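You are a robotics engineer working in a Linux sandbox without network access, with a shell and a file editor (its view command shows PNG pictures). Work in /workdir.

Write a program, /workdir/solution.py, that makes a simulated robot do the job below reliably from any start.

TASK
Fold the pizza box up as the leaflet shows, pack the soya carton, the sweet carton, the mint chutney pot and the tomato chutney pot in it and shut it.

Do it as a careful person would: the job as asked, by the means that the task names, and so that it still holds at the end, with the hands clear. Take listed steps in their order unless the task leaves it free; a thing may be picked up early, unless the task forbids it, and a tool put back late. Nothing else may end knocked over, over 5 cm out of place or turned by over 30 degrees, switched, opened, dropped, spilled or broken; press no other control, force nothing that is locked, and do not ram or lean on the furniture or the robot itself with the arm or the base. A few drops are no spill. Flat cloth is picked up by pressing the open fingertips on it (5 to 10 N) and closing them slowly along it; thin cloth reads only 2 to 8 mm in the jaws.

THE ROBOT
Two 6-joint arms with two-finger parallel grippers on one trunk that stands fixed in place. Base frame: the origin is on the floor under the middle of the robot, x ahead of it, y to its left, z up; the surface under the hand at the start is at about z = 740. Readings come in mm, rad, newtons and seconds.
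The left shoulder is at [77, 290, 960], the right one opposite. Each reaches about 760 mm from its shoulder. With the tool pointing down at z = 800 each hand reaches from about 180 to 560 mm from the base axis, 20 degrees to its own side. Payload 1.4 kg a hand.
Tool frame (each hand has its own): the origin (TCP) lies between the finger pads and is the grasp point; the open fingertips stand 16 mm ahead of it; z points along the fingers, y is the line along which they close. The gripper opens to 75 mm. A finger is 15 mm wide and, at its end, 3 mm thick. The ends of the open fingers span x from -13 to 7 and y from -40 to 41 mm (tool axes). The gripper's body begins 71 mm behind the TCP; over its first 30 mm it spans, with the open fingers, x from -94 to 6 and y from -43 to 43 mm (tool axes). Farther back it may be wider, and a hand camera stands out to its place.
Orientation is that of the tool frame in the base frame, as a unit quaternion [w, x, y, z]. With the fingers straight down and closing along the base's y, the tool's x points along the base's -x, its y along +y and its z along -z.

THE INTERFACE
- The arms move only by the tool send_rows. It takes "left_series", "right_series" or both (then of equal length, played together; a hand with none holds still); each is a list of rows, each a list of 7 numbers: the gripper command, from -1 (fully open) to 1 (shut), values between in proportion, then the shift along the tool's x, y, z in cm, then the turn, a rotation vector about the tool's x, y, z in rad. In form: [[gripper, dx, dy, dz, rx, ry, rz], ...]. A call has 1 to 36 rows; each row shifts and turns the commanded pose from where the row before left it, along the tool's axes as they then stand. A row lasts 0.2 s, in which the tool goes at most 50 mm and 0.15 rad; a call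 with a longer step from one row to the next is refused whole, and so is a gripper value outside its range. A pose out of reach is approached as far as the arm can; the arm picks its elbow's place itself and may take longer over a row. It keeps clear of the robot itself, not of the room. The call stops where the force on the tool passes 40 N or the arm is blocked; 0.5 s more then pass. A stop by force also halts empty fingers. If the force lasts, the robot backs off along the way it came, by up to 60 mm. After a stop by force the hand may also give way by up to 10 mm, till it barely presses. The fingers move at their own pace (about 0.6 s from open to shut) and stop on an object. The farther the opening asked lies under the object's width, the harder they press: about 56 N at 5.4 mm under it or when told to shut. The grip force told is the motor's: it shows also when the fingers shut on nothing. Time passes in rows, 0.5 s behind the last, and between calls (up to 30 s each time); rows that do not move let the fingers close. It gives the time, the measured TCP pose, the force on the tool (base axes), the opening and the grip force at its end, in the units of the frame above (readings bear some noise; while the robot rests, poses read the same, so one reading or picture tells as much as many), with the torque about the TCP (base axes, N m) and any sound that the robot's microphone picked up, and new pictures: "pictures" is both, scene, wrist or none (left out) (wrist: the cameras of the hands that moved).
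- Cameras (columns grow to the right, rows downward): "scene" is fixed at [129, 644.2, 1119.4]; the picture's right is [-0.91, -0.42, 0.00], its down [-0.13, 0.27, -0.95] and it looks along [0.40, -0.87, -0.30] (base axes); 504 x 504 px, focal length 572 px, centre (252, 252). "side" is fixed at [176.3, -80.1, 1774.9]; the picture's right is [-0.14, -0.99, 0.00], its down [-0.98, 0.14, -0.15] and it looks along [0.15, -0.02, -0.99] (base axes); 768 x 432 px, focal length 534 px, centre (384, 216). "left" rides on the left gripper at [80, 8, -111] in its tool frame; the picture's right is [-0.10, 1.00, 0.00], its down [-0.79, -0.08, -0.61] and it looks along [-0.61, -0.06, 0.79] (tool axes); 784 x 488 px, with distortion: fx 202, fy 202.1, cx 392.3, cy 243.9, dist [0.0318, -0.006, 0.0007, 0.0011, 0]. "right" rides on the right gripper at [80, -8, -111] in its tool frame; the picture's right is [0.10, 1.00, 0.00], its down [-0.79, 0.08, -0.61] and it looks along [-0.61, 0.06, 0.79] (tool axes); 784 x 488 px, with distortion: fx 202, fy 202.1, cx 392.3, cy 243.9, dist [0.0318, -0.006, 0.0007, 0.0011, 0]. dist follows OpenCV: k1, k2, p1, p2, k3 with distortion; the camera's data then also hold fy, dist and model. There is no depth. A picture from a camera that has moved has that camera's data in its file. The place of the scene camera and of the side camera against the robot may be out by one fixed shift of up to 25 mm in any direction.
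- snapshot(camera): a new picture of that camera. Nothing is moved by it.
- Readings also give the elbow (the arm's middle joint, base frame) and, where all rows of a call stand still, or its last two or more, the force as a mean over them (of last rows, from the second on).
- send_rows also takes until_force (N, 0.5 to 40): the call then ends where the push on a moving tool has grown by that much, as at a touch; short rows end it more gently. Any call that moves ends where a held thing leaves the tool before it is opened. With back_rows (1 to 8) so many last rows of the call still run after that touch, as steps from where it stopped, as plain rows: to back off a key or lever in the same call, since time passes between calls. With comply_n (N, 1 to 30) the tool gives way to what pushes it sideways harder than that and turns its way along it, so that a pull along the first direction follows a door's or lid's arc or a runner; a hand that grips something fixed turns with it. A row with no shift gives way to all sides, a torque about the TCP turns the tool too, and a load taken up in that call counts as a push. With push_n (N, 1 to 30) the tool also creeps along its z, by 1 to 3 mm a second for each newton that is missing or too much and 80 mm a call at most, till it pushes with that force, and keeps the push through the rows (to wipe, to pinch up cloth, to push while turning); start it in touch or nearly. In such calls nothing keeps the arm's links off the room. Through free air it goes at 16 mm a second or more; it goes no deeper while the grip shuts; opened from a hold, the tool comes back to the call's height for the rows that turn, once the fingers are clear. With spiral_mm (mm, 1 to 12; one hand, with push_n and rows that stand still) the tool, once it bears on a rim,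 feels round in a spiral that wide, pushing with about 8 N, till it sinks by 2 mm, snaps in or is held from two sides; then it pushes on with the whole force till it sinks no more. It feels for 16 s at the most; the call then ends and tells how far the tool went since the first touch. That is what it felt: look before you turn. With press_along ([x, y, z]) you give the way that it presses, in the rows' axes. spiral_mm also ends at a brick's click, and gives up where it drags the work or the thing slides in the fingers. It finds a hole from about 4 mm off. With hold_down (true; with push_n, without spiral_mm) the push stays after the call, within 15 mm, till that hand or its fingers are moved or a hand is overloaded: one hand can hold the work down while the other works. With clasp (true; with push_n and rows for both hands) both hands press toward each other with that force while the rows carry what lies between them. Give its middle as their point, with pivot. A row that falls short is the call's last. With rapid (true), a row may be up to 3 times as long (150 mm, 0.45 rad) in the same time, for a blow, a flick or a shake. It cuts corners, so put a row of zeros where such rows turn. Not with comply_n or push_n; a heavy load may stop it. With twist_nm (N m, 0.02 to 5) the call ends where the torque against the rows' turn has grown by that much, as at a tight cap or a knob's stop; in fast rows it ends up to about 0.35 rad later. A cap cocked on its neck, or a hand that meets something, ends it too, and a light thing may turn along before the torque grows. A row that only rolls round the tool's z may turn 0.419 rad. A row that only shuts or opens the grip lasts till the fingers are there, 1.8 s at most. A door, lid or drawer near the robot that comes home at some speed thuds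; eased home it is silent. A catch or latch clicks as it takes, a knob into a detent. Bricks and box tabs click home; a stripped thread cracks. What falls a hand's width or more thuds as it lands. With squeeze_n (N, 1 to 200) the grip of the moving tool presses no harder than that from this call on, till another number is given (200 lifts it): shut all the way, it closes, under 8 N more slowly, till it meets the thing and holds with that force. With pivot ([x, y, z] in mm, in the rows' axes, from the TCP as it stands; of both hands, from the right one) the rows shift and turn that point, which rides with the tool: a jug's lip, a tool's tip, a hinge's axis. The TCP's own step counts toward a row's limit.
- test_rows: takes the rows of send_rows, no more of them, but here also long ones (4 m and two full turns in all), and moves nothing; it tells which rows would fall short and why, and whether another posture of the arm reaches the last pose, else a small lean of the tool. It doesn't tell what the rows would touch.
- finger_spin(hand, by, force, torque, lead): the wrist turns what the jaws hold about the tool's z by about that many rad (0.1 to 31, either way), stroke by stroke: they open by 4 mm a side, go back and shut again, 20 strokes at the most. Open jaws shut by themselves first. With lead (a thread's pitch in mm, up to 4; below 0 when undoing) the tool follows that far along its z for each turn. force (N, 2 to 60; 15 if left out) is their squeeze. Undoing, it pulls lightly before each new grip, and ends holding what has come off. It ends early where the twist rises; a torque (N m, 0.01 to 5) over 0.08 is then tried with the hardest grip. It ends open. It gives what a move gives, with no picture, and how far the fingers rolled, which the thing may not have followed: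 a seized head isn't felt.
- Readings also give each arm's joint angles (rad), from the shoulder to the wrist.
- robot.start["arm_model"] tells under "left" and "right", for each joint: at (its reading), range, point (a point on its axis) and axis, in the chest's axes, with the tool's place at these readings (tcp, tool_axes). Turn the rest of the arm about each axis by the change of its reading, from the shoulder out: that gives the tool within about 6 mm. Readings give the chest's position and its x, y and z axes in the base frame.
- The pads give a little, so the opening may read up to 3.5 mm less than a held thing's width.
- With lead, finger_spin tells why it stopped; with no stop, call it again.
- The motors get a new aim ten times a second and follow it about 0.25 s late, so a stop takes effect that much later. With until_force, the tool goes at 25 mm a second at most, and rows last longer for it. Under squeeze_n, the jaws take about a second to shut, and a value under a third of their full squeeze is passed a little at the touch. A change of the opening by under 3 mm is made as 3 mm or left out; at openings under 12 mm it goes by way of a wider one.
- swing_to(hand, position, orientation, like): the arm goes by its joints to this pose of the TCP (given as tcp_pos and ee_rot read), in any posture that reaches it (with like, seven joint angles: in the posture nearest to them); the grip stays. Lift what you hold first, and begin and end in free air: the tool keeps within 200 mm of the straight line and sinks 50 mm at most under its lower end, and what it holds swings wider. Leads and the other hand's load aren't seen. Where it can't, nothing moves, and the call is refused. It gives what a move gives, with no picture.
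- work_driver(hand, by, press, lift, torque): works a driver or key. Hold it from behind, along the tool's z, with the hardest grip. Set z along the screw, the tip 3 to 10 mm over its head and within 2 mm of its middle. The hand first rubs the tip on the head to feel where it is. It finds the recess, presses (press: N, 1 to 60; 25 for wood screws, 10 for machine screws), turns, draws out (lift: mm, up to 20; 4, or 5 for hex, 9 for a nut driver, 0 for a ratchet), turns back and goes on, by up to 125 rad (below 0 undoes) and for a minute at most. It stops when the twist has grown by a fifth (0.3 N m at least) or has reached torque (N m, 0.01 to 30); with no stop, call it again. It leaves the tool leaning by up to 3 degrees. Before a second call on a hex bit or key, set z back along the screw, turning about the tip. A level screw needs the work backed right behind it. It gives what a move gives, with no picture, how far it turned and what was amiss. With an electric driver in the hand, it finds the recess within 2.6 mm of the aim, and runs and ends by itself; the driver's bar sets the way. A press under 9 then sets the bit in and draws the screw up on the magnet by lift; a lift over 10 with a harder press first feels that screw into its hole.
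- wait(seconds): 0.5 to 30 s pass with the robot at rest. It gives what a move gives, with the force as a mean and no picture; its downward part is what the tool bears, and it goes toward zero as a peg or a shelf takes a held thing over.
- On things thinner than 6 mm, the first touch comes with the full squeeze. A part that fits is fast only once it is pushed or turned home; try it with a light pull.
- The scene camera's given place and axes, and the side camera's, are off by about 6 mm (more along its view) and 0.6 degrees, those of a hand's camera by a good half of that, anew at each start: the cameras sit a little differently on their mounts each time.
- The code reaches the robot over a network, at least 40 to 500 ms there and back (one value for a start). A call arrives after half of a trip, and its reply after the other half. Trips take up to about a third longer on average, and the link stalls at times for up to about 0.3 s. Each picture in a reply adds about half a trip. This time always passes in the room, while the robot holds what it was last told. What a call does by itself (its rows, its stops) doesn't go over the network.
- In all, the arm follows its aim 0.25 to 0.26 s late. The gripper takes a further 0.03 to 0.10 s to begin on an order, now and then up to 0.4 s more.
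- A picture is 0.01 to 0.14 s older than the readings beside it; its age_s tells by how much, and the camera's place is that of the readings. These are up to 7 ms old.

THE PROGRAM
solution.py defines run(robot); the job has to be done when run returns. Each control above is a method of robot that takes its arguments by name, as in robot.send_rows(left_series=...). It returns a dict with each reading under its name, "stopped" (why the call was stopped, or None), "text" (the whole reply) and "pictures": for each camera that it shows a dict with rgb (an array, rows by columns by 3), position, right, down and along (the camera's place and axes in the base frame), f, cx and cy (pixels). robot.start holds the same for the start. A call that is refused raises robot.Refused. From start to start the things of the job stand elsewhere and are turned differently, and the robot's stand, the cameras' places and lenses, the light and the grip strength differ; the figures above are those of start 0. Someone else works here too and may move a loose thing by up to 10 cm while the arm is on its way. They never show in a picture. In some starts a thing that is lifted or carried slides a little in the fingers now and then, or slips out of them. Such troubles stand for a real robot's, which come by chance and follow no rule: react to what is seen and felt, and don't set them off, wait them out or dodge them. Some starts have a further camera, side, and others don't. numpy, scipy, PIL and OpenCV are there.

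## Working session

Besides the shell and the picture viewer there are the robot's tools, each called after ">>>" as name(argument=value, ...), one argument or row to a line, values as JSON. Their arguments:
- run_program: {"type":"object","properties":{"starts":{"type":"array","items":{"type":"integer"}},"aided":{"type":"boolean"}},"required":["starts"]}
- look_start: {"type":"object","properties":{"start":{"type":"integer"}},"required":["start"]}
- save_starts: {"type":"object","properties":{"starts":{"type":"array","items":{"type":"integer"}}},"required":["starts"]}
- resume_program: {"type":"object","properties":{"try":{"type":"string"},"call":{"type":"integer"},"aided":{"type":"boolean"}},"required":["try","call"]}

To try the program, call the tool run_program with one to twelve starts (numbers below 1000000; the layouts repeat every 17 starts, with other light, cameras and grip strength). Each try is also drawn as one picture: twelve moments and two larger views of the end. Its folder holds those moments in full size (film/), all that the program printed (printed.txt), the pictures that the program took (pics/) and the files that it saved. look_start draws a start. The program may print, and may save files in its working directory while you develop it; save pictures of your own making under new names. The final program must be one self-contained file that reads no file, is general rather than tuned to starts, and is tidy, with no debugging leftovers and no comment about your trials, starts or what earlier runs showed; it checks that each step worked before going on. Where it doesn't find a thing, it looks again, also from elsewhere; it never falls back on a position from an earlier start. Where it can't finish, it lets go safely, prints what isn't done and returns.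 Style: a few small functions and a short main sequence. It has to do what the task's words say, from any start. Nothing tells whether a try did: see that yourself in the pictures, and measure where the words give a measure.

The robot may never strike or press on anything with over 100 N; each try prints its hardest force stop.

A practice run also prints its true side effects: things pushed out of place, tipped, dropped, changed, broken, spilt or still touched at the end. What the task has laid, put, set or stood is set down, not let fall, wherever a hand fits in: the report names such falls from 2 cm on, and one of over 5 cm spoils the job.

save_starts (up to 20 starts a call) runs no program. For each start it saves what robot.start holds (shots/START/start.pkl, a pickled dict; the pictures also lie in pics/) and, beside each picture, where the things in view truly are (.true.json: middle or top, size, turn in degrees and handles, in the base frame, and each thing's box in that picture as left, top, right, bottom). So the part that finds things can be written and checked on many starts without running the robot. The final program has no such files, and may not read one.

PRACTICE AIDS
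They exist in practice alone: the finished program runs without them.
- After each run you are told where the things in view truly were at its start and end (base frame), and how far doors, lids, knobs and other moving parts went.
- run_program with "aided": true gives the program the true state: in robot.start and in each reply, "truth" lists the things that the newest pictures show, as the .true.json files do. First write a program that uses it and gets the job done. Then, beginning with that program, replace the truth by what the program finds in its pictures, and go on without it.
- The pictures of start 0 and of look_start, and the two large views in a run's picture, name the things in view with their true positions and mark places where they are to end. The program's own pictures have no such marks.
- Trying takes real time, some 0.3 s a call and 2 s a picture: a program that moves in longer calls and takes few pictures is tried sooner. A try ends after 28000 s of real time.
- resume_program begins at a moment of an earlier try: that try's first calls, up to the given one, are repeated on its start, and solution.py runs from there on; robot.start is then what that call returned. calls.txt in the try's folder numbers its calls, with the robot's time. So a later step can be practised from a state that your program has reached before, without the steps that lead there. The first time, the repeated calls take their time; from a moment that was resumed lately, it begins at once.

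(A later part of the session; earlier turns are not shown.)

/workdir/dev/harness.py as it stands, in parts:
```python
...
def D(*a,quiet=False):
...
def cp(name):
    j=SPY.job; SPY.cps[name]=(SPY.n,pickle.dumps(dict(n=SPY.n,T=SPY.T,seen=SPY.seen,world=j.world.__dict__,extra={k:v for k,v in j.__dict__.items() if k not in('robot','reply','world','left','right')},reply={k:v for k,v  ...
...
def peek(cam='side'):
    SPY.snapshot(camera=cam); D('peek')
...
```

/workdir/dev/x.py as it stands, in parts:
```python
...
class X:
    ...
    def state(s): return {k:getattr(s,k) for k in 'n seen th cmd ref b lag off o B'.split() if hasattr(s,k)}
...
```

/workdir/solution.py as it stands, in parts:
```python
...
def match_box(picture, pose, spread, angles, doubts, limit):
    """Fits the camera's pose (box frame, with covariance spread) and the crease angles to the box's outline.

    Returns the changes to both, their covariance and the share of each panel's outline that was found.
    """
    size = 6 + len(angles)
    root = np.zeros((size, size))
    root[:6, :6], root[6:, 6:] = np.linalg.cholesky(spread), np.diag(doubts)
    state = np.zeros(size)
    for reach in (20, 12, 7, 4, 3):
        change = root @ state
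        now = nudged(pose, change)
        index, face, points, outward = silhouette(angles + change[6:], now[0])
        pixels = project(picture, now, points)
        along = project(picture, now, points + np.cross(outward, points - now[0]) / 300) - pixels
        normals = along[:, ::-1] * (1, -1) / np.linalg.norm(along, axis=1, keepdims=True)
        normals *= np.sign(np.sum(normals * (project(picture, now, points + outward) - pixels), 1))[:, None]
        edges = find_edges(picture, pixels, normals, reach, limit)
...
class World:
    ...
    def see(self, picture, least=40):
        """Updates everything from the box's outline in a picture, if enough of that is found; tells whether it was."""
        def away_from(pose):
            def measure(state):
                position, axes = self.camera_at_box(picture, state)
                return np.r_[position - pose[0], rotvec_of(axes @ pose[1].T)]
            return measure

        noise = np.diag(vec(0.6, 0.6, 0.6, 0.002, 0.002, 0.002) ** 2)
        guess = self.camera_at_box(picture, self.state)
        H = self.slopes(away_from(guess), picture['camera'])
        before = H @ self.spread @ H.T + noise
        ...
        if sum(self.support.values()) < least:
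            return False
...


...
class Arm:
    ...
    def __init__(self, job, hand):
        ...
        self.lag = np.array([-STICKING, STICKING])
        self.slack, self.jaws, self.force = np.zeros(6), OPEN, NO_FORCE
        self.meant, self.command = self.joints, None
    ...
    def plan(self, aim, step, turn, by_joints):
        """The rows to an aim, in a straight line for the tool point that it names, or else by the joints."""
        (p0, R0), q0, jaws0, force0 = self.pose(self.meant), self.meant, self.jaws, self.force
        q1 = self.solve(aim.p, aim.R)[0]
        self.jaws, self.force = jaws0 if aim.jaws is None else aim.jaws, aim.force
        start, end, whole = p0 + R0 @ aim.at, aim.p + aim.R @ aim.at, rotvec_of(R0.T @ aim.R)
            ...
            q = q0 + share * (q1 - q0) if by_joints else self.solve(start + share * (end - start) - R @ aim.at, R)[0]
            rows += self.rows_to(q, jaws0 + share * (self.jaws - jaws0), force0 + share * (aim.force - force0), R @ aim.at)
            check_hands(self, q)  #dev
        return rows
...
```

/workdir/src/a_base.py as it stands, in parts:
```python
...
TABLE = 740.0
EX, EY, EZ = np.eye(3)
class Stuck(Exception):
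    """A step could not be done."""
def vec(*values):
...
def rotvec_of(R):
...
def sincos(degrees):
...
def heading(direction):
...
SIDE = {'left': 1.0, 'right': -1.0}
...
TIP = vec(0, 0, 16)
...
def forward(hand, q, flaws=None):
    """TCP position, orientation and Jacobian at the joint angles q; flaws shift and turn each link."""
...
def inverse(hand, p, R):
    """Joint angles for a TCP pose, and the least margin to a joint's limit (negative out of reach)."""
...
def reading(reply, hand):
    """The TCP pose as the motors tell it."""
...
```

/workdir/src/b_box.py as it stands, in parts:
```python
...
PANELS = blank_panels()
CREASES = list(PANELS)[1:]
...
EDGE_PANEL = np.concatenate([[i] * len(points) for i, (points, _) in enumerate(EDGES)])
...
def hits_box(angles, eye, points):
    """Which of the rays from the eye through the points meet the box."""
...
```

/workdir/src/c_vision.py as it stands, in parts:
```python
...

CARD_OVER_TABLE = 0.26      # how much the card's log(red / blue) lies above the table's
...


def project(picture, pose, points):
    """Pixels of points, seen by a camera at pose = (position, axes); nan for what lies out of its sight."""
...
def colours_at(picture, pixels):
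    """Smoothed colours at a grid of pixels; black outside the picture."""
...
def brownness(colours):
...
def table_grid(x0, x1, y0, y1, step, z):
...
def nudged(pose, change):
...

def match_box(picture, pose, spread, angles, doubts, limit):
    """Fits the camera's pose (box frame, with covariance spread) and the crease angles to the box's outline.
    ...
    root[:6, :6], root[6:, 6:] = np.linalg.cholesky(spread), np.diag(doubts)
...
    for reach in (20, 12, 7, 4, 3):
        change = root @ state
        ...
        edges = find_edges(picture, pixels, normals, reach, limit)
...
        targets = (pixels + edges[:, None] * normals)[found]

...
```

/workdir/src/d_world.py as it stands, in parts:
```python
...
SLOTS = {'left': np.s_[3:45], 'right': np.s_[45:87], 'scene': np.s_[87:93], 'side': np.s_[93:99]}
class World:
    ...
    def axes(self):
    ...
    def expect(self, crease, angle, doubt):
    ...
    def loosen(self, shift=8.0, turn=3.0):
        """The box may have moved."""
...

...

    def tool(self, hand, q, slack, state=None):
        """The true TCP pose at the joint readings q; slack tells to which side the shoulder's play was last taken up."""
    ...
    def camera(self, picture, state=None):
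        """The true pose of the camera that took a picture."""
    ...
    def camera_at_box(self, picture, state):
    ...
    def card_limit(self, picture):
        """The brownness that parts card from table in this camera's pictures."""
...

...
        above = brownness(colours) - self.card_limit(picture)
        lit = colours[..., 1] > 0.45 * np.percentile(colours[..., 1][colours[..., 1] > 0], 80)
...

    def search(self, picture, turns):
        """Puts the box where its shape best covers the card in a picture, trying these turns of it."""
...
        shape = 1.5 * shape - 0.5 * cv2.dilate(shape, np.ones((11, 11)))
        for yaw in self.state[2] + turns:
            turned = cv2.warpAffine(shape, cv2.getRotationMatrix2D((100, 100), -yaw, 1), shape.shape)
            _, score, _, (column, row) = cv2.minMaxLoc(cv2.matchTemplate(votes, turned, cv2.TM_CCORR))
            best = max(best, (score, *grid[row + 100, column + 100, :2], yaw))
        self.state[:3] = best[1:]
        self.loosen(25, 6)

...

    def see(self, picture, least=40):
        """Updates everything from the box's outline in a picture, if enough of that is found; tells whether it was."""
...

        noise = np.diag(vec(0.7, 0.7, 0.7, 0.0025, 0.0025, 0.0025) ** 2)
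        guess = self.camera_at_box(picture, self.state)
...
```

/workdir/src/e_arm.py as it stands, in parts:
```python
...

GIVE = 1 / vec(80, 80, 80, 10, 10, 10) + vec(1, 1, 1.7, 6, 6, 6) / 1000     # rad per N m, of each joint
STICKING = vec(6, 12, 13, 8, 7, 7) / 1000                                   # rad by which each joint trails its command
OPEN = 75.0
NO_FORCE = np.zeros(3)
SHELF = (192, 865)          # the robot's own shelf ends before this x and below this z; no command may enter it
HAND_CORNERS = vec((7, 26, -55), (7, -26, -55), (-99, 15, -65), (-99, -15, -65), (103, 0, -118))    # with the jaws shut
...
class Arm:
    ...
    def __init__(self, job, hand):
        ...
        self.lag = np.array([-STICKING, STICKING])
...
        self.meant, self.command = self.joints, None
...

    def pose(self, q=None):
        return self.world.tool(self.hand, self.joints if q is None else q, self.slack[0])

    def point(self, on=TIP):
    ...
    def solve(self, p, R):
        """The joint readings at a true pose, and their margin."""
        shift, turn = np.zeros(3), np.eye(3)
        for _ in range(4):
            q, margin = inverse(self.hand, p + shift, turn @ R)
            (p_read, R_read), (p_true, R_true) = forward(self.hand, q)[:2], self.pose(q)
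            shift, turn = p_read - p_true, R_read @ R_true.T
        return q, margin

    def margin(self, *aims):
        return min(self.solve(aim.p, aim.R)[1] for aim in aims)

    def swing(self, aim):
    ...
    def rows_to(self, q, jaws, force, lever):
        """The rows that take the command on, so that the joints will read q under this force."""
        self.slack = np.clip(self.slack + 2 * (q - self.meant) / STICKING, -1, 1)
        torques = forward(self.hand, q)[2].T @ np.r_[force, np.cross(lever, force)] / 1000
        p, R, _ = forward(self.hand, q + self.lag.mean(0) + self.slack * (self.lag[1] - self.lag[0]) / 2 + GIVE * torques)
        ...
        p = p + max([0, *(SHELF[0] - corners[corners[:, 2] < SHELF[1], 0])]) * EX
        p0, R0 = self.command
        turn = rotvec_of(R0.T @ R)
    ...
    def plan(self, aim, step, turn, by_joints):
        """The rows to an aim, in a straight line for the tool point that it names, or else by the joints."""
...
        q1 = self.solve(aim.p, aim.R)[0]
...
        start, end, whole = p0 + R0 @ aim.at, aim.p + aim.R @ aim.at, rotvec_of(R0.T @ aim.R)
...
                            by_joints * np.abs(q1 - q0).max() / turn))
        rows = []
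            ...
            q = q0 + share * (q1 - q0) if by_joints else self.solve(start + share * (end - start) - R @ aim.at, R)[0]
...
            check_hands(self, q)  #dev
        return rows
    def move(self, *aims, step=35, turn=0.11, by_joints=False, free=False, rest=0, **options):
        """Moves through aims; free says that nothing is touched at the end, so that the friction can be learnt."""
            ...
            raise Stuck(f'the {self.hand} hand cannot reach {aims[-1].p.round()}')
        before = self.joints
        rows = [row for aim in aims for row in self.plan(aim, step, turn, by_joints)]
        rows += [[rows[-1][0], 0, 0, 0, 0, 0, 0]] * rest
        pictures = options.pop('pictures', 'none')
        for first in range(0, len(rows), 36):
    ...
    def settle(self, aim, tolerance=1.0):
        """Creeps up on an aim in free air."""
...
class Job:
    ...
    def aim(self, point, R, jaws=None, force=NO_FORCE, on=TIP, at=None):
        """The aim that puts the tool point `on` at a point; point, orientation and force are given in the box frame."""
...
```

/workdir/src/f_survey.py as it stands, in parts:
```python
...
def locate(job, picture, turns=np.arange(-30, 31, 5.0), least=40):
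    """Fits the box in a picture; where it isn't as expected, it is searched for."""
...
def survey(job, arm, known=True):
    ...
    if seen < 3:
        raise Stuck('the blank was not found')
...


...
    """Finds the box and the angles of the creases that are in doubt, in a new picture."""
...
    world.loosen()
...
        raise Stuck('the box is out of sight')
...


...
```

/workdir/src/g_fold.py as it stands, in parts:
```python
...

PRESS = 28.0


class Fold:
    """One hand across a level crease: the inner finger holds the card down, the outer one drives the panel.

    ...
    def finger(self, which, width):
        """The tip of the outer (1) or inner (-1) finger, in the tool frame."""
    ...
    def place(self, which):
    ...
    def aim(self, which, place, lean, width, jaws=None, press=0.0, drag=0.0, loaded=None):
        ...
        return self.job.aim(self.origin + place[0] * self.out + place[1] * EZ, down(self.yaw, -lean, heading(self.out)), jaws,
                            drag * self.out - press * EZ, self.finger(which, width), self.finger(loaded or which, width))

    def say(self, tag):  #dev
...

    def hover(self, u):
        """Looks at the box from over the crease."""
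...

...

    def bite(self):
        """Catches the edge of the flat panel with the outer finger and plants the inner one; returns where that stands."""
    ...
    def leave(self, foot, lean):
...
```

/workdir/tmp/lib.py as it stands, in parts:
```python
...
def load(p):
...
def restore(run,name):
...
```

```bash
cd /workdir; python3 - <<'E'
s=open('src/c_vision.py').read()
s=s.replace("""def match_box(picture, pose, spread, angles, doubts, limit):""","""def match_box(picture, pose, spread, angles, doubts, limit):""")
s=s.replace("""    state = np.zeros(size)
    for reach""","""    state, sure = np.zeros(size), {'floor': True}
    for name, doubt in zip(CREASES, doubts):
        sure[name] = doubt < UNSURE and sure[PANELS[name].parent]
    for reach""")
s=s.replace("found = np.isfinite(edges)\n","found = np.isfinite(edges) & np.array(list(sure.values()))[EDGE_PANEL[index]]\n")
s=s.replace("""above the table's
""","""above the table's
UNSURE = 10.0               # a panel whose angle is in this much doubt is not used to place the box
""")
open('src/c_vision.py','w').write(s)
s=open('src/d_world.py').read()
a=s.index("    def search("); b=s.index("    def see(")
s=s[:a]+'''    def votes(self, picture, grid):
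        """For points of the table: 1 where the picture shows card toward them, -1 where it doesn't, 0 where it can't tell."""
        colours = colours_at(picture, project(picture, self.camera(picture), grid))
        above = brownness(colours) - self.card_limit(picture)
        lit = colours[..., 1] > 0.45 * np.percentile(colours[..., 1][colours[..., 1] > 0], 80)
        return (lit * np.where((above > 0) & (above < 0.3), 1, -1)).astype(np.float32)

    def search(self, picture, turns):
        """Puts the box where its shape best covers the card in a picture, trying these turns of it."""
        grid, patch = table_grid(-240, 1040, -880, 680, 4, TABLE), table_grid(-400, 400, -400, 400, 4, 0)
        votes, eye, best = self.votes(picture, grid), self.camera_at_box(picture, self.state)[0], (-np.inf,)
        shape = hits_box(self.angles, eye, patch.reshape(-1, 3)).reshape(patch.shape[:2]).astype(np.float32)
        shape = 1.5 * shape - 0.5 * cv2.dilate(shape, np.ones((11, 11)))
        for yaw in self.state[2] + turns:
            turned = cv2.warpAffine(shape, cv2.getRotationMatrix2D((100, 100), -yaw, 1), shape.shape)
            _, score, _, (column, row) = cv2.minMaxLoc(cv2.matchTemplate(votes, turned, cv2.TM_CCORR))
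            best = max(best, (score, *grid[row + 100, column + 100, :2], yaw))
        self.state[:3] = best[1:]
        self.loosen(25, 6)

    def read_creases(self, picture):
        """Gives each crease in doubt the angle at which the box's shape best covers the card in a picture."""
        patch, eye = table_grid(-260, 260, -300, 420, 4, 0), self.camera_at_box(picture, self.state)[0]
        votes = self.votes(picture, self.origin + patch @ self.axes.T).ravel()
        rays, votes = patch.reshape(-1, 3)[votes != 0], votes[votes != 0]
        for i in np.flatnonzero(self.doubts >= UNSURE):
            tries = np.arange(max(0, self.angles[i] - 2.5 * self.doubts[i]), self.angles[i] + 2.5 * self.doubts[i], 3.0)
            scores = [votes[hits_box(np.where(np.arange(len(CREASES)) == i, angle, self.angles), eye, rays)].sum() for angle in tries]
            self.angles[i], self.doubts[i] = tries[np.argmax(scores - ((tries - self.angles[i]) / self.doubts[i]) ** 2)], 4.0

'''+s[b:]
s=s.replace('''    def tool(self''','''    def trust(self, hand):
        """This arm's flaws are known well enough; no later picture is to change them."""
        self.spread[SLOTS[hand]], self.spread[:, SLOTS[hand]] = 0, 0

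    def tool(self''')
s=s.replace("vec(0.6, 0.6, 0.6, 0.002, 0.002, 0.002)","vec(0.7, 0.7, 0.7, 0.0025, 0.0025, 0.0025)")
open('src/d_world.py','w').write(s)
s=open('src/f_survey.py').read()
s=s.replace("""        raise Stuck('the blank was not found')
""","""        raise Stuck('the blank was not found')
    job.world.trust(arm.hand)


def look(arm, aim=None, **options):
    \"\"\"Finds the box and the angles of the creases that are in doubt, in a new picture.\"\"\"
    world, picture = arm.world, arm.picture(aim, **options)
    world.loosen()
    if not locate(arm.job, picture):
        raise Stuck('the box is out of sight')
    if world.doubts.max() >= UNSURE:
        world.read_creases(picture)
        world.see(picture)
    D('look', sum(world.support.values()), world.state[:3], {n: round(a) for n, a in zip(CREASES, world.angles) if abs(a) > 1})  #dev
    return picture
""")
open('src/f_survey.py','w').write(s)
s=open('src/e_arm.py').read()
s=s.replace("self.slack, self.jaws, self.force = np.zeros(6), OPEN, NO_FORCE","self.slack, self.jaws, self.force, self.at = np.zeros(6), OPEN, NO_FORCE, TIP")
s=s.replace("(p0, R0), q0, jaws0, force0 = self.pose(self.meant), self.meant, self.jaws, self.force","(p0, R0), q0, jaws0, force0, at0 = self.pose(self.meant), self.meant, self.jaws, self.force, self.at")
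s=s.replace("self.jaws, self.force = jaws0 if aim.jaws is None else aim.jaws, aim.force","self.jaws, self.force, self.at = jaws0 if aim.jaws is None else aim.jaws, aim.force, aim.at")
s=s.replace("""        count = 1 + int(max(np.linalg.norm(aim.p - p0) / step, np.linalg.norm(whole) / turn,
                            np.linalg.norm(aim.force - force0) / 2.5, by_joints""","""        load = np.linalg.norm(aim.force - force0) + np.linalg.norm(np.cross(R0 @ (aim.at - at0), force0)) / 100
        count = 1 + int(max(np.linalg.norm(aim.p - p0) / step, np.linalg.norm(whole) / turn, load / 3,
                            by_joints""")
s=s.replace("""            rows += self.rows_to(q, jaws0 + share * (self.jaws - jaws0), force0 + share * (aim.force - force0), R @ aim.at)
""","""            jaws, force, at = (old + share * (new - old) for old, new in ((jaws0, self.jaws), (force0, aim.force), (at0, aim.at)))
            rows += self.rows_to(q, jaws, force, R @ at)
""")
open('src/e_arm.py','w').write(s)
s=open('src/g_fold.py').read()
a=s.index("    def hover("); b=s.index("    def bite(")
s=s[:a]+'''    def hover(self, u):
        """Looks at the box from over the crease."""
        look(self.arm, self.aim(1, (u, 90), 0, OPEN, OPEN), height=TABLE + 110)

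    def lean(self):
        rise = self.finger(1, 2) - self.finger(-1, 2)
        return np.degrees(np.arcsin((self.arm.pose()[1] @ rise)[2] / 2))

'''+s[b:]
open('src/g_fold.py','w').write(s)
s=open('dev/harness.py').read()
s=s.replace("def peek(","""def truepose(arm):
    W=arm.world; pic=arm.picture(); g=W.camera_at_box(pic,W.state)
    ch,_,sup=match_box(pic,g,np.diag(vec(8,8,8,.04,.04,.04)**2),W.angles,W.doubts,W.card_limit(pic)); pc,C=nudged(g,ch)
    m,M=nudged(pic['mount'],W.state[SLOTS[arm.hand]][-6:]); R=C@M.T; return pc-R@m,R,sum(sup.values())
def peek(""")
open('dev/harness.py','w').write(s)
E
cat > dev/x2.py <<'E'
def tp(f):
    p,R,n=truepose(f.arm); o=[]
    for k in(-1,1): t=p+R@f.finger(k,f.arm.width)-f.origin; o+=[t@f.out,t[2]]
    return np.array(o),n
def experiment(j):
    for h in SIDE: j.world.trust(h); getattr(j,h).at=TIP
    a=j.right
    for cr,P,out,L in (('side+',(86.5,10),0,50),('side-',(-86.5,10),180,50),('wing+',(82,240),0,41.8)):
        f=Fold(a,cr,P,out,L); f.hover(57); foot=vec(L+5-75,3)
        A=f.aim(-1,foot+(0,6),1,75); a.move(A,step=15,free=True); a.settle(A); f.say('set')
        a.move(f.aim(-1,foot-(0,2),1,75),f.aim(-1,foot,1,75,press=28,drag=-2),step=4); D(*tp(f))
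        for l in np.arange(1,-6.1,-1):
            a.move(f.aim(-1,foot,l,75,press=28,drag=-2)); D(l,f.lean(),f.place(-1),round(j.reply['right_force'][2]),*(tp(f) if l in(-1,-3,-6) else ()))
        f.leave(foot,0)
E
./mk x2 35 cal
```

```text
035_start13 16
```

>>> resume_program(
  try="035_start13",
  call=16,
)

```text
start 13: the program ran to its end; ended at 139 s after 63 calls; force stops 0; side effects: none; picture: runs/038_start13/film.png
truly, at the start (base frame, mm): pizza box middle [392.0, -180.0, 741.0], turned -172.0 degrees; soya carton middle [381.0, 186.0, 764.0], turned -101.0 degrees; pizza box inside top [393.0, -182.0, 743.0], turned -172.0 degrees; sweet carton middle [459.0, 171.0, 760.0], turned -101.0 degrees; mint chutney pot middle [231.0, 216.0, 763.0], turned -101.0 degrees; tomato chutney pot middle [305.0, 201.0, 763.0], turned -101.0 degrees; snack board middle [344.0, 194.0, 744.0], turned -101.0 degrees; pizza box right front ear middle [266.0, -79.0, 741.0], turned to -0.0 degrees (shut 90.0, open 0.0); pizza box right side middle [282.0, -195.0, 741.0], turned to 0.0 degrees (shut 90.0, open 0.0); pizza box inner wall middle [369.0, -9.0, 741.0], turned to 0.0 degrees (shut 90.0, open 0.0); pizza box front wall middle [376.0, -64.0, 741.0], turned to -0.0 degrees (shut 90.0, open 0.0); pizza box wall top middle [373.0, -36.0, 741.0], turned to -0.0 degrees (shut 90.0, open 0.0); pizza box right back ear middle [298.0, -310.0, 741.0], turned to 0.0 degrees (shut 90.0, open 0.0); pizza box left front ear middle [487.0, -48.0, 741.0], turned to -0.0 degrees (shut 90.0, open 0.0); pizza box back wall middle [408.0, -296.0, 741.0], turned to -0.0 degrees (shut 90.0, open 0.0); pizza box left side middle [503.0, -165.0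, 741.0], turned to 0.0 degrees (shut 90.0, open 0.0)
truly, at the end (base frame, mm): pizza box middle [392.0, -180.0, 742.0], turned -172.0 degrees; soya carton middle [381.0, 186.0, 764.0], turned -101.0 degrees; pizza box inside top [392.0, -182.0, 743.0], turned -172.0 degrees; sweet carton middle [459.0, 171.0, 760.0], turned -101.0 degrees; mint chutney pot middle [231.0, 216.0, 763.0], turned -101.0 degrees; tomato chutney pot middle [305.0, 201.0, 763.0], turned -101.0 degrees; pizza box right lid wing middle [323.0, -423.0, 742.0], turned to 0.1 degrees (shut 90.0, open 0.0); pizza box lid middle [423.0, -406.0, 741.0], turned to 0.0 degrees (shut 90.0, open 0.0); pizza box right back ear middle [298.0, -311.0, 742.0], turned to 0.0 degrees (shut 90.0, open 0.0); pizza box lid flap middle [438.0, -512.0, 742.0], turned to 0.0 degrees (shut 90.0, open 0.0); pizza box back wall middle [408.0, -296.0, 742.0], turned to -0.0 degrees (shut 90.0, open 0.0); pizza box left lid wing middle [524.0, -396.0, 742.0], turned to 0.0 degrees (shut 90.0, open 0.0); pizza box left back ear middle [518.0, -280.0, 742.0], turned to 0.0 degrees (shut 90.0, open 0.0); pizza box right side middle [282.0, -195.0, 742.0], turned to 0.0 degrees (shut 90.0, open 0.0); snack board middle [344.0, 194.0, 744.0], turned -101.0 degrees; pizza box left side middle [503.0, -165.0, 742.0], turned to 0.0 degrees (shut 90.0, open 0.0)
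truly, parts that move: pizza box right front ear turns from 90 (shut) to 0 (open) degrees: -0 at the start, -0 to -0 on the way, 0 at the end; pizza box right side turns from 90 (shut) to 0 (open) degrees: 0 at the start, 0 to 0 on the way, 0 at the end; pizza box inner wall turns from 90 (shut) to 0 (open) degrees: 0 at the start, 0 to 0 on the way, -0 at the end; pizza box front wall turns from 90 (shut) to 0 (open) degrees: -0 at the start, -0 to -0 on the way, 0 at the end; pizza box wall top turns from 90 (shut) to 0 (open) degrees: -0 at the start, -0 to -0 on the way, -0 at the end; pizza box right back ear turns from 90 (shut) to 0 (open) degrees: 0 at the start, 0 to 0 on the way, 0 at the end; pizza box left front ear turns from 90 (shut) to 0 (open) degrees: -0 at the start, -0 to -0 on the way, 0 at the end; pizza box back wall turns from 90 (shut) to 0 (open) degrees: -0 at the start, -0 to -0 on the way, -0 at the end
```

```bash
cd /workdir; ./pr
```

```text
runs/038_start13
17 look 142 [ 385.4 -182.2  187. ] {}  box(392,-180,0,188,0)
22 set [-20.6   9.9] [54.5 10.8] w 75.1 0 
24 [-19.1   2.5  55.6   4.7] 106 
25 1.0 2.7 [-17.1  -0.4] 26 
26 0.0 2.7 [-16.1  -0.7] 24 
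28 -1.0 2.7 [-15.7  -1. ] 26 [-18.9   2.1  55.8   4.5] 107 
29 -2.0 2.4 [-15.8  -1. ] 25 
31 -3.0 2.3 [-15.8  -1. ] 26 [-19.1   1.9  55.6   3.8] 106 
32 -4.0 1.7 [-15.8  -1.1] 27 
33 -5.0 1.8 [-15.5  -1.7] 29 
35 -6.0 1.9 [-15.5  -1.6] 28 [-18.9   2.   55.6   3.4] 105 
37 left [-19.8  64.1] [55.3 64.7] w 75.1 0 
38 look 147 [ 385.4 -181.6  187.1] {} 
43 set [-21.6   9.4] [53.5 10.5] w 75.1 0 
45 [-17.3   2.2  57.1   4.6] 99 
46 1.0 0.6 [-22.2  -3.4] 28 
47 0.0 -0.4 [-22.4  -3.6] 28 
49 -1.0 -1.4 [-22.2  -3.6] 28 [-17.2   2.4  57.6   1.9] 99 
50 -2.0 -2.0 [-22.   -3.7] 28 
52 -3.0 -2.7 [-19.9  -2.8] 28 [-17.1   2.1  57.7  -0.8] 101 
53 -4.0 -3.5 [-19.5  -2.9] 28 
54 -5.0 -4.4 [-19.2  -1.7] 29 
56 -6.0 -5.3 [-19.  -1.] 29 [-20.9  25.4  53.3  27.5] 105 
58 left [-21.2  65.2] [53.9 65.1] w 75.1 0 
59 look 112 [ 384.8 -180.7  186.8] {} 
64 set [-27.7   9.1] [47.4 10.5] w 75.1 0 
66 [-26.    2.1  48.8   3.4] 88 
67 1.0 2.0 [-23.3  -1.6] 26 
68 0.0 1.4 [-23.1  -1.5] 24 
70 -1.0 0.1 [-22.6  -1.7] 24 [-26.    2.3  49.1   1.2] 93 
71 -2.0 -0.5 [-22.5  -1.8] 25 
73 -3.0 -1.1 [-22.3  -1.5] 24 [-25.9   2.4  49.2  -0.4] 90 
74 -4.0 -1.3 [-21.5  -1.5] 26 
75 -5.0 -1.8 [-21.2  -0.8] 27 
77 -6.0 -2.7 [-20.9   0.3] 28 [-25.4   4.3  48.6  -0.6] 87 
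79 left [-27.7  56.1] [47.4 56. ] w 75.1 0 
79 end t=139 
```

```bash
cd /workdir; python3 - <<'E'
s=open('src/e_arm.py').read()
a=s.index("        torques = forward("); b=s.index("        p0, R0 = self.command")
s=s[:a]+'''        for _ in range(4):
            p, R, _ = forward(self.hand, q + self.lag.mean(0) + self.slack * (self.lag[1] - self.lag[0]) / 2
                              + (GIVE + FLEX) * self.torques(q, force, lever))
            corners = p + (HAND_CORNERS + np.sign(HAND_CORNERS) * jaws / 2 * EY) @ R.T
            too_near = max([0, *(SHELF[0] - corners[corners[:, 2] < SHELF[1], 0])])
            if too_near < 1:
                break
            force = force + too_near / 7 * EX
'''+s[b:]
s=s.replace('''GIVE = 1 / vec(80, 80, 80, 10, 10, 10) + vec(1, 1, 1.7, 6, 6, 6) / 1000     # rad per N m, of each joint
STICKING = vec(6, 12, 13, 8, 7, 7) / 1000                                   # rad by which each joint trails its command
''','''GIVE = 1 / vec(80, 80, 80, 10, 10, 10)          # rad per N m by which each motor gives way
FLEX = vec(1, 1, 1.7, 6, 6, 6) / 1000           # rad per N m by which each joint bends, unseen by its motor
STICKING = vec(6, 12, 13, 8, 7, 7) / 1000       # rad by which each joint trails its command
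''')
s=s.replace('''    def pose(self, q=None):
        return self.world.tool(self.hand, self.joints if q is None else q, self.slack[0])
''','''    def torques(self, q, force, lever):
        return forward(self.hand, q)[2].T @ np.r_[force, np.cross(lever, force)] / 1000

    def pose(self, q=None):
        """The true TCP pose at some joint readings of the unloaded arm, or else now."""
        if q is None:
            q = self.joints - FLEX * self.torques(self.joints, self.force, reading(self.job.reply, self.hand)[1] @ self.at)
        return self.world.tool(self.hand, q, self.slack[0])
''')
open('src/e_arm.py','w').write(s)
s=open('src/g_fold.py').read()
a=s.index("    def bite(")
s=s[:a]+'''    def plant(self, inset, lean=1):
        """Stands the inner finger on the card, that far inside the crease."""
        self.foot = vec(-inset, 2.5)
        above = self.aim(-1, self.foot + (0, 7), lean, OPEN, OPEN)
        self.arm.move(above, step=15, free=True)
        self.arm.settle(above, 1.5)
        self.arm.move(self.aim(-1, self.foot - (0, 2), lean, OPEN), self.aim(-1, self.foot, lean, OPEN, press=PRESS, drag=-2), step=4)

    def stand(self, lean, jaws=None, drag=-2, width=None, **options):
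        """Leans about the planted finger and works the jaws."""
        self.arm.move(self.aim(-1, self.foot, lean, self.arm.width if width is None else width, jaws, PRESS, drag), turn=0.05, **options)

    def close(self, lean, squeeze, drag, least=0):
        """Closes on the panel, keeping the planted finger in its place, till the jaws stand."""
        for _ in range(10):
            width = self.arm.width
            self.stand(lean, least, drag, squeeze_n=squeeze)
            self.say('close')  #dev
            if self.arm.width > width - 1:
                break

    def first_lift(self):
        """Catches the edge of the flat panel with the very tip of the outer finger, and raises it a little."""
        arm, lean = self.arm, -2.5
        for lean in (-2.5, -3.2, -3.9, -4.6):
            self.stand(lean)
            if self.lean() < -1.9:
                break
        self.say(f'low {lean} {self.lean():.1f}')  #dev
        self.close(lean, 10, -2, OPEN - 17)
        self.stand(lean, arm.width - 6, -5, squeeze_n=17)
        self.stand(16, None, -6)
        self.say('first')  #dev

    def stroke(self, lean, squeeze=10):
        """Takes the sprung-back panel's edge anew and leans over with it."""
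        self.stand(1, OPEN, width=OPEN, squeeze_n=200)
        self.say('back')  #dev
        self.close(1, squeeze, -4)
        self.stand(lean, 0, -6, self.arm.width - 5)
        self.say('lean')  #dev
        self.close(lean, squeeze, -6)

    def leave(self, lean=0):
        self.stand(lean, OPEN, width=OPEN, squeeze_n=200)
        self.arm.move(self.aim(-1, self.foot + (0, 8), lean, OPEN), self.aim(-1, (self.foot[0], self.length + 15), 0, OPEN), step=15, free=True)
        self.say('left')  #dev


'''
open('src/g_fold.py','w').write(s)
E
cat > dev/x2.py <<'E'
def experiment(j):
    for h in SIDE: j.world.trust(h); getattr(j,h).at=TIP
    for s,m in ((1,'+'),(-1,'-')):
        f=Fold(j.right,'side'+m,(86.5*s,10),90-90*s,50); f.hover(57); f.plant(20); f.first_lift()
        for i in range(4):
            f.stroke(33)
            if j.right.width<30: break
        f.leave(10); j.world.expect(f.crease,50,25); f.hover(10); cp('up'+m)
E
./mk x2 35 cal
```

```text
035_start13 16
```

>>> resume_program(
  try="035_start13",
  call=16,
  aided=true,
)

```text
start 13: the program ran to its end; ended at 100 s after 28 calls; force stops 0; side effects: none; picture: runs/039_start13/film.png
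truly, at the start (base frame, mm): pizza box middle [392.0, -180.0, 741.0], turned -172.0 degrees; soya carton middle [381.0, 186.0, 764.0], turned -101.0 degrees; pizza box inside top [393.0, -182.0, 743.0], turned -172.0 degrees; sweet carton middle [459.0, 171.0, 760.0], turned -101.0 degrees; mint chutney pot middle [231.0, 216.0, 763.0], turned -101.0 degrees; tomato chutney pot middle [305.0, 201.0, 763.0], turned -101.0 degrees; snack board middle [344.0, 194.0, 744.0], turned -101.0 degrees; pizza box right front ear middle [266.0, -79.0, 741.0], turned to -0.0 degrees (shut 90.0, open 0.0); pizza box right side middle [282.0, -195.0, 741.0], turned to 0.0 degrees (shut 90.0, open 0.0); pizza box inner wall middle [369.0, -9.0, 741.0], turned to 0.0 degrees (shut 90.0, open 0.0); pizza box front wall middle [376.0, -64.0, 741.0], turned to -0.0 degrees (shut 90.0, open 0.0); pizza box wall top middle [373.0, -36.0, 741.0], turned to -0.0 degrees (shut 90.0, open 0.0); pizza box right back ear middle [298.0, -310.0, 741.0], turned to 0.0 degrees (shut 90.0, open 0.0); pizza box left front ear middle [487.0, -48.0, 741.0], turned to -0.0 degrees (shut 90.0, open 0.0); pizza box back wall middle [408.0, -296.0, 741.0], turned to -0.0 degrees (shut 90.0, open 0.0); pizza box left side middle [503.0, -165.0, 741.0], turned to 0.0 degrees (shut 90.0, open 0.0)
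truly, at the end (base frame, mm): pizza box middle [397.0, -181.0, 742.0], turned -173.0 degrees; soya carton middle [381.0, 186.0, 764.0], turned -101.0 degrees; pizza box inside top [397.0, -182.0, 743.0], turned -173.0 degrees; sweet carton middle [459.0, 171.0, 760.0], turned -101.0 degrees; mint chutney pot middle [231.0, 216.0, 763.0], turned -101.0 degrees; tomato chutney pot middle [305.0, 201.0, 763.0], turned -101.0 degrees; pizza box right side middle [290.0, -195.0, 754.0], turned to 30.8 degrees (shut 90.0, open 0.0); pizza box right back ear middle [305.0, -310.0, 754.0], turned to 0.0 degrees (shut 90.0, open 0.0); pizza box right front ear middle [275.0, -78.0, 754.0], turned to 0.0 degrees (shut 90.0, open 0.0); pizza box back wall middle [412.0, -296.0, 742.0], turned to -0.0 degrees (shut 90.0, open 0.0); pizza box front wall middle [382.0, -65.0, 742.0], turned to 0.5 degrees (shut 90.0, open 0.0); pizza box wall top middle [378.0, -37.0, 742.0], turned to -0.0 degrees (shut 90.0, open 0.0); pizza box inner wall middle [374.0, -9.0, 742.0], turned to -0.0 degrees (shut 90.0, open 0.0); pizza box left side middle [508.0, -166.0, 742.0], turned to 0.5 degrees (shut 90.0, open 0.0); pizza box right lid wing middle [326.0, -423.0, 742.0], turned to 0.0 degrees (shut 90.0, open 0.0); pizza box left back ear middle [522.0, -281.0, 742.0], turned to 0.6 degrees (shut 90.0, open 0.0)
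truly, parts that move: pizza box right front ear turns from 90 (shut) to 0 (open) degrees: -0 at the start, -0 to -0 on the way, 0 at the end; pizza box right side turns from 90 (shut) to 0 (open) degrees: 0 at the start, 0 to 56 on the way, 30.8 at the end; pizza box inner wall turns from 90 (shut) to 0 (open) degrees: 0 at the start, 0 to 0 on the way, -0 at the end; pizza box front wall turns from 90 (shut) to 0 (open) degrees: -0 at the start, -0 to 1.1 on the way, 0.5 at the end; pizza box wall top turns from 90 (shut) to 0 (open) degrees: -0 at the start, -0 to -0 on the way, -0 at the end; pizza box right back ear turns from 90 (shut) to 0 (open) degrees: 0 at the start, 0 to 0 on the way, 0 at the end; pizza box left front ear turns from 90 (shut) to 0 (open) degrees: -0 at the start, -0 to -0 on the way, -0 at the end; pizza box back wall turns from 90 (shut) to 0 (open) degrees: -0 at the start, -0 to 0.3 on the way, -0 at the end
```

```bash
cd /workdir; ./pr
```

```text
runs/039_start13
17 look 142 [ 385.4 -182.2  187. ] {}  box(392,-180,0,188,0)
22 low -2.5 -3.0 [-24.5   3.2] [50.2 -0.6] w 74.8 0 
23 close [-20.5   2.7] [50.4 -0.7] w 71.0 6 
24 close [-20.9   2. ] [49. -1.] w 69.9 21 
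25 close [-19.6   1.6] [50.2 -1.3] w 69.9 11 
27 first [-19.5   2.8] [46. 21.] w 68.0 15  side+=25
28 back [-20.9   2.8] [53.9  4.2] w 74.8 0  side+=7
29 close [-21.5   2.9] [48.2  3.1] w 69.7 6 
30 close [-20.8   2.6] [48.9  3.3] w 69.7 6 
31 lean [-17.8   4.8] [35.  39.5] w 63.2 11  side+=50
32 close [-18.    4.8] [34.7 39.7] w 63.2 9 
33 back [-16.7   2.3] [58.1  4.7] w 74.8 0  side+=18 front=1 box(401,-180,0,187,0)
34 close [-17.3   3.1] [38.1  2.5] w 55.4 0 
35 close [-16.    1.5] [38.3  3.2] w 54.3 9  side+=20
36 close [-15.7   1.1] [38.6  3.1] w 54.3 8 
37 lean [-11.4   5.1] [28.3 32.6] w 48.3 10  side+=56
38 close [-11.5   5. ] [28.1 32.6] w 48.3 9 
39 back [-12.3   2.3] [62.   6.3] w 74.5 0  side+=28
40 close [-12.6   3.1] [33.6  2.6] w 46.2 4 
41 close [-9.1  0.9] [34.3  3.1] w 43.5 7  side+=31
42 close [-9.4  1.9] [33.7  4.4] w 43.2 7 
  ## 43 stops so far : 1
  ## stopped stopped in row 12 (right hand): the arm was blocked (hand on something outside); the commanded pose is now the measured one
  ## 44 stops so far : 1
^^^^^^^
  File "solution.py", line 773, in stand
    self.arm.move(self.aim(-1, self.foot, lean, self.arm.width if width is None else width, jaws, PRESS, drag), turn=0.05, **options)
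    ~~~~~~~~~~~~~^^^^^^^^^^^^^^^^^^^^^^^^^^^^^^^^^^^^^^^^^^^^^^^^^^^^^^^^^^^^^^^^^^^^^^^^^^^^^^^^^^^^^^^^^^^^^^^^^^^^^^^^^^^^^^^^^^^^
  File "solution.py", line 608, in move
    raise Stuck(f'the {self.hand} hand was stopped: {reply["stopped"]}')
<run_path>.Stuck: the right hand was stopped: stopped in row 12 (right hand): the arm was blocked (hand on something outside); the commanded pose is now the measured one
44 end t=100  box(397,-181,1,187,0)
```

```bash
cd /workdir; cat > tmp/t3.py <<'E'
exec(open('/workdir/tmp/lib.py').read())
np.set_printoptions(precision=2)
j=restore(39,'end'); a=j.right; f=Fold(a,'side+',(86.5,10),0,50); f.foot=vec(-20,2.5)
L={l['n']:l['r'] for l in pickle.load(open('runs/039_start13/log.pkl','rb'))}
for n,w in ((32,63),(38,48),(43,38)):
    A=f.aim(-1,f.foot,33,w,0,28,-6); q=a.solve(A.p,A.R)[0]; a.command=A[:2]; a.rows_to(q,0,A.force,A.R@A.at); p,R=reading(L[n],'right')
    print(n,a.command[0]-p,np.linalg.norm(a.command[0]-p),np.linalg.norm(rotvec_of(R.T@a.command[1])),inverse('right',*a.command)[0]-inverse('right',p,R)[0],L[n]['right_force'],L[n]['right_ft_torque'],L[n]['t'])
print(L[42]['t'])
E
python3 tmp/t3.py; grep -rl "blocked" runs/*/printed.txt
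```

```text
32 [ 86.91  42.68 -60.36] 114.09924422419179 0.43374591875239127 [-0.    0.06  0.   -0.47 -0.01 -0.1 ] [-6.8, -1.4, 30.1] [0.04, -0.19, -0.06] 76.5
38 [ 93.94  42.35 -67.8 ] 123.35263686672197 0.4499713823347352 [-0.    0.09 -0.02 -0.5   0.01 -0.09] [-8.4, -0.4, 29.2] [0.12, -0.19, 0.02] 87.5
43 [116.2   45.56 -82.21] 149.44852417681867 0.5462958316415284 [-0.01  0.09 -0.03 -0.59  0.02 -0.11] [0.2, 0.0, 0.9] [0.07, 0.02, 0.01] 99.0
95.2
runs/021_start3/printed.txt
runs/039_start13/printed.txt
```

```bash
cd /workdir; python3 - <<'E'
s=open('src/e_arm.py').read()
s=s.replace("""aim.force, aim.at
""","""aim.force, aim.at
        if self.jaws > self.width > jaws0 and not self.job.rows_waiting:
            jaws0 = self.width
""",1) if False else s
s=s.replace("""        before = self.joints
        rows =""","""        before = self.joints
        if (aims[0].jaws or 0) > self.width:
            self.jaws = max(self.jaws, self.width)
        rows =""")
open('src/e_arm.py','w').write(s)
s=open('src/g_fold.py').read()
a=s.index("    def hover("); b=s.index("    def lean(")
s=s[:a]+'''    def hover(self):
        """Looks at the box from over the crease; returns the angle at which the panel rests."""
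        look(self.arm, self.aim(1, (10, 90), 0, OPEN, OPEN), height=TABLE + 110)
        return self.job.world.angle(self.crease)

'''+s[b:]
a=s.index("    def plant(")
s=s[:a]+'''    def plant(self, inset):
        """Stands the inner finger on the card, that far inside the crease."""
        self.foot = vec(-inset, 2.5)
        high, low = (self.aim(-1, self.foot + (0, lift), 1, OPEN, OPEN) for lift in (self.length + 8, 7))
        self.arm.move(high, low, step=15, free=True)
        self.arm.settle(low, 1.5)
        self.arm.move(self.aim(-1, self.foot - (0, 2), 1, OPEN), self.standing(1, OPEN), step=4)

    def standing(self, lean, width, jaws=None, drag=-2, load=0.0):
        """The aim with the inner finger planted, pressing as hard as the wrist bears; load is the outer finger's share."""
        s, c = sincos(lean)
        press = min(PRESS, (WRIST_TORQUE + drag * HAND_LENGTH * c) / (HAND_LENGTH * abs(s) + (0.5 - load) * width * c + 1))
        return self.aim(-1, self.foot, lean, width, jaws, press, drag, 2 * load - 1)

    def stand(self, lean, jaws=None, drag=-2, width=None, **options):
        self.arm.move(self.standing(lean, self.arm.width if width is None else width, jaws, drag), turn=0.05, **options)

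    def close(self, lean, squeeze, drag, least=0):
        """Closes on the panel, keeping the planted finger in its place, till the jaws stand."""
        for _ in range(10):
            width = self.arm.width
            self.stand(lean, least, drag, squeeze_n=squeeze)
            if self.arm.width > width - 1:
                break
        self.say('close')  #dev

    def first_lift(self):
        """Catches the edge of the flat panel with the very tip of the outer finger, and raises it a little."""
        for lean in (-2.5, -3.2, -3.9, -4.6):
            self.stand(lean)
            if self.lean() < -1.9:
                break
        self.close(lean, 10, -2, OPEN - 17)
        self.stand(lean, self.arm.width - 6, -5, squeeze_n=17)
        self.stand(16, None, -6)
        self.say('first')  #dev
        self.stand(1, OPEN, width=OPEN, squeeze_n=200)

    def stroke(self):
        """Takes the raised edge on the outer finger's pad and leans over with it."""
        self.close(1, 10, -3)
        self.stand(LEAN, 0, -3, self.arm.width - 5)
        self.say('lean')  #dev
        self.close(LEAN, 10, -3)

    def press_over(self, peak):
        """With the panel lying along the outer finger, bears it down with that finger's tip."""
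        inset = -self.foot[0]
        radius = inset * sincos(LEAN)[0]
        aims = []
        for angle in np.linspace(90 + LEAN, peak, 10):
            s, c = sincos(angle)
            u, z = inset + radius * c + 2 * s, radius * s - 2 * c - 1
            aims.append(self.standing(heading((u, z)), np.hypot(u, z), np.hypot(u, z) - 1, -3, min(0.6, (angle - 90 - LEAN) / 40)))
        for k in range(0, 10, 3):
            self.arm.move(*aims[k:k + 3], turn=0.03, squeeze_n=22)
            self.say(f'over {self.lean():.0f}')  #dev

    def leave(self):
        self.stand(20, min(OPEN, self.arm.width + 20), squeeze_n=200)
        self.stand(10, OPEN, width=OPEN)
        self.arm.move(self.aim(-1, self.foot + (0, 8), 5, OPEN), self.aim(-1, (self.foot[0], self.length + 15), 0, OPEN), step=15, free=True)

    def bend(self, goal):
        """Works the crease till the panel rests at the goal's angle."""
        for _ in range(8):
            rest = self.hover()
            if rest > goal - 4:
                return
            inset = min(58, OPEN - 5 - self.length * sincos(rest)[1])
            self.plant(inset)
            if rest < 6:
                self.first_lift()
            self.stroke()
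            if inset > 40:
                self.press_over((goal + 6) / 0.57)
            self.leave()
            self.job.world.expect(self.crease, rest + 20, 20)
            cp(f'{self.crease}{_}')  #dev
        raise Stuck(f'the {self.crease} panel does not stay up')


'''
s=s.replace("PRESS = 28.0\n","""PRESS = 28.0
LEAN = 30.0
HAND_LENGTH = 256.0         # from the wrist to the fingertips
WRIST_TORQUE = 4100.0       # N mm that the wrist bears without being taken for blocked
""")
s=s.replace("self.finger(loaded or which, width)","self.finger(which if loaded is None else loaded, width)")
open('src/g_fold.py','w').write(s)
E
cat > dev/x2.py <<'E'
def experiment(j):
    for h in SIDE: j.world.trust(h); getattr(j,h).at=TIP
    for s,m in ((1,'+'),(-1,'-')):
        Fold(j.right,'side'+m,(86.5*s,10),90-90*s,50).bend(90); cp('up'+m)
E
./mk x2 35 cal
```

```text
035_start13 16
```

>>> resume_program(
  try="035_start13",
  call=16,
  aided=true,
)

```text
start 13: the program ran to its end; ended at 286 s after 123 calls; force stops 1, the hardest at 40 N; side effects: snack box is still touched; picture: runs/040_start13/film.png
truly, at the start (base frame, mm): pizza box middle [392.0, -180.0, 741.0], turned -172.0 degrees; soya carton middle [381.0, 186.0, 764.0], turned -101.0 degrees; pizza box inside top [393.0, -182.0, 743.0], turned -172.0 degrees; sweet carton middle [459.0, 171.0, 760.0], turned -101.0 degrees; mint chutney pot middle [231.0, 216.0, 763.0], turned -101.0 degrees; tomato chutney pot middle [305.0, 201.0, 763.0], turned -101.0 degrees; snack board middle [344.0, 194.0, 744.0], turned -101.0 degrees; pizza box right front ear middle [266.0, -79.0, 741.0], turned to -0.0 degrees (shut 90.0, open 0.0); pizza box right side middle [282.0,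 -195.0, 741.0], turned to 0.0 degrees (shut 90.0, open 0.0); pizza box inner wall middle [369.0, -9.0, 741.0], turned to 0.0 degrees (shut 90.0, open 0.0); pizza box front wall middle [376.0, -64.0, 741.0], turned to -0.0 degrees (shut 90.0, open 0.0); pizza box wall top middle [373.0, -36.0, 741.0], turned to -0.0 degrees (shut 90.0, open 0.0); pizza box right back ear middle [298.0, -310.0, 741.0], turned to 0.0 degrees (shut 90.0, open 0.0); pizza box left front ear middle [487.0, -48.0, 741.0], turned to -0.0 degrees (shut 90.0, open 0.0); pizza box back wall middle [408.0, -296.0, 741.0], turned to -0.0 degrees (shut 90.0, open 0.0); pizza box left side middle [503.0, -165.0, 741.0], turned to 0.0 degrees (shut 90.0, open 0.0)
truly, at the end (base frame, mm): pizza box middle [389.0, -180.0, 741.0], turned -172.0 degrees; soya carton middle [381.0, 186.0, 764.0], turned -101.0 degrees; pizza box inside top [390.0, -182.0, 743.0], turned -172.0 degrees; sweet carton middle [459.0, 171.0, 760.0], turned -101.0 degrees; mint chutney pot middle [231.0, 216.0, 763.0], turned -101.0 degrees; tomato chutney pot middle [305.0, 201.0, 763.0], turned -101.0 degrees; pizza box left side middle [497.0, -164.0, 753.0], turned to 28.2 degrees (shut 90.0, open 0.0); pizza box left back ear middle [514.0, -279.0, 753.0], turned to 0.0 degrees (shut 90.0, open 0.0); pizza box left front ear middle [480.0, -48.0, 753.0], turned to 0.1 degrees (shut 90.0, open 0.0); pizza box back wall middle [406.0, -295.0, 742.0], turned to 0.0 degrees (shut 90.0, open 0.0); pizza box front wall middle [373.0, -64.0, 742.0], turned to 0.3 degrees (shut 90.0, open 0.0); pizza box wall top middle [369.0, -36.0, 742.0], turned to -0.0 degrees (shut 90.0, open 0.0); pizza box right side middle [302.0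, -193.0, 767.0], turned to 85.4 degrees (shut 90.0, open 0.0); pizza box inner wall middle [365.0, -9.0, 742.0], turned to -0.0 degrees (shut 90.0, open 0.0); towel middle [648.0, -314.0, 763.0], its own corners [[707.0, -332.0, 741.0], [678.0, -409.0, 741.0], [678.0, -398.0, 750.0], [682.0, -198.0, 741.0]], 23% lying open; pizza box right back ear middle [314.0, -308.0, 766.0], turned to -9.0 degrees (shut 90.0, open 0.0)
truly, parts that move: pizza box right front ear turns from 90 (shut) to 0 (open) degrees: -0 at the start, -25.9 to -0 on the way, -8.9 at the end; pizza box right side turns from 90 (shut) to 0 (open) degrees: 0 at the start, 0 to 147.4 on the way, 85.4 at the end; pizza box inner wall turns from 90 (shut) to 0 (open) degrees: 0 at the start, 0 to 0 on the way, -0 at the end; pizza box front wall turns from 90 (shut) to 0 (open) degrees: -0 at the start, -0 to 0.3 on the way, 0.3 at the end; pizza box wall top turns from 90 (shut) to 0 (open) degrees: -0 at the start, -0 to -0 on the way, -0 at the end; pizza box right back ear turns from 90 (shut) to 0 (open) degrees: 0 at the start, -26.2 to 0 on the way, -9 at the end; pizza box left front ear turns from 90 (shut) to 0 (open) degrees: -0 at the start, -0 to 0.1 on the way, 0.1 at the end; pizza box back wall turns from 90 (shut) to 0 (open) degrees: -0 at the start, -0 to 0.1 on the way, 0 at the end
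```

```bash
cd /workdir; ./pr
```

```text
runs/040_start13
17 look 140 [ 385.3 -182.5  186.9] {}  box(392,-180,0,188,0)
24 close [-20.8   2. ] [49. -1.] w 69.9 10 
26 first [-19.3   3. ] [46.1 21.1] w 67.8 15  side+=25
29 close [-21.5   2.8] [47.6  3.6] w 69.1 12  side+=10
30 lean [-14.7   4.4] [36.3 34.2] w 59.1 6  side+=42
34 close [-10.6   5. ] [-10.6   5. ] w 0.0 0  side+=17 box(397,-179,0,187,0)
38 look 138 [ 389.7 -181.4  186.5] {'side+': 19} 
46 close [-23.3   0.9] [46.4  1.8] w 69.7 7 
47 lean [-20.6   4.3] [31.6 34.4] w 60.2 7  side+=59
49 close [-18.1   4.2] [31. 34.] w 57.5 7  side+=58 box(399,-179,0,187,0)
53 look 138 [ 391.6 -181.3  186.5] {'side+': 31}  side+=29
57 close [-27.3   0.9] [42.4  2.1] w 69.7 7  side+=30
58 lean [-20.8   4.6] [ 2.8 17.1] w 26.7 0  side+=107
61 close [-3.7  5.7] [-1.5  7.3] w 2.7 13  side+=125
65 look 141 [ 392.1 -180.9  186.4] {'side+': 69}  side+=69
69 close [-52.1   1.1] [-0.3  1.5] w 51.8 6  side+=91
70 lean [-46.5   5.5] [-20.7  20.3] w 29.7 4  fe+=-10 side+=141 be+=-10
72 close [-39.3   4.9] [-19.3  17.9] w 23.8 7  fe+=-19 side+=143 be+=-19
73 over 32 [-39.5   5.2] [-6.4 25.6] w 38.9 0  fe+=-4 side+=114 be+=-4
74 over 29 [-39.4   5. ] [-8.8 21.7] w 34.8 0  side+=118
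75 over 20 [-39.6   4.1] [-12.8  14. ] w 28.6 2  fe+=-8 side+=138 be+=-8
76 over 16 [-37.3   4. ] [-11.7  11.6] w 26.7 4  fe+=-14 side+=141 be+=-14
80 look 127 [ 391.9 -181.   186.6] {'side+': 81}  fe+=-4 side+=81 be+=-4
85 close [-57.5   0.8] [-0.5  1.7] w 57.0 13  side+=95
86 lean [-55.3   4.7] [-23.6  22.2] w 36.2 6  fe+=-15 side+=142 be+=-15
88 close [-47.8   5. ] [-23.7  20.3] w 28.6 6  fe+=-24 side+=145 be+=-24
89 over 31 [-48.1   4.9] [-10.6  27.3] w 43.7 0  fe+=-7 side+=117 be+=-7
90 over 27 [-48.   5.] [-13.7  22.7] w 38.6 0  side+=127
91 over 19 [-48.6   4.3] [-17.7  15. ] w 32.7 5  fe+=-22 side+=144 be+=-22
92 over 15 [-47.4   5.7] [-17.9  13.6] w 30.5 4  fe+=-26 side+=147 be+=-26
96 look 117 [ 391.2 -180.6  186.6] {'side+': 86}  fe+=-9 side+=86 be+=-9
97 look 113 [ 391.2 -180.2  186.7] {'side+': 86} 
105 close [-10.3   3.7] [54.8  2.5] w 65.1 7  side-=2 box(402,-177,0,187,0)
107 first [-9.8  5. ] [50.4 24.2] w 63.2 13  side-=26
110 close [-10.4   3.8] [54.3  7.3] w 64.8 9  side-=10
111 lean [-9.8  5. ] [17.3 20.3] w 31.1 0  side-=16 box(393,-179,0,188,0)
113 close [-11.    3.2] [-11.    3.2] w 0.0 8 
117 look 112 [ 383.7 -181.2  186.9] {'side+': 86, 'side-': 18}  box(391,-180,1,188,0)
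125 close [-19.5   3.7] [49.6  5.6] w 69.1 10  side-=17
126 lean [-19.5   4.5] [33.2 35.3] w 61.0 7  side-=58
127 close [-19.5   4.4] [32.8 35.5] w 60.8 6 
131 look 107 [ 383.6 -182.4  186.9] {'side+': 86, 'side-': 31}  side-=27
  ## 138 stops so far : 1, the hardest at 40 N
  ## stopped stopped in row 1 (right hand): the force on the tool passed its limit at 40 N (the readings are from after the stop); the commanded pose is now the measured one
  ## 139 stops so far : 1, the hardest at 40 N
^^^^
  File "solution.py", line 784, in stand
    self.arm.move(self.standing(lean, self.arm.width if width is None else width, jaws, drag), turn=0.05, **options)
    ~~~~~~~~~~~~~^^^^^^^^^^^^^^^^^^^^^^^^^^^^^^^^^^^^^^^^^^^^^^^^^^^^^^^^^^^^^^^^^^^^^^^^^^^^^^^^^^^^^^^^^^^^^^^^^^^
  File "solution.py", line 610, in move
    raise Stuck(f'the {self.hand} hand was stopped: {reply["stopped"]}')
<run_path>.Stuck: the right hand was stopped: stopped in row 1 (right hand): the force on the tool passed its limit at 40 N (the readings are from after the stop); the commanded pose is now the measured one
139 end t=286  side-=28 box(389,-180,0,188,0)
```

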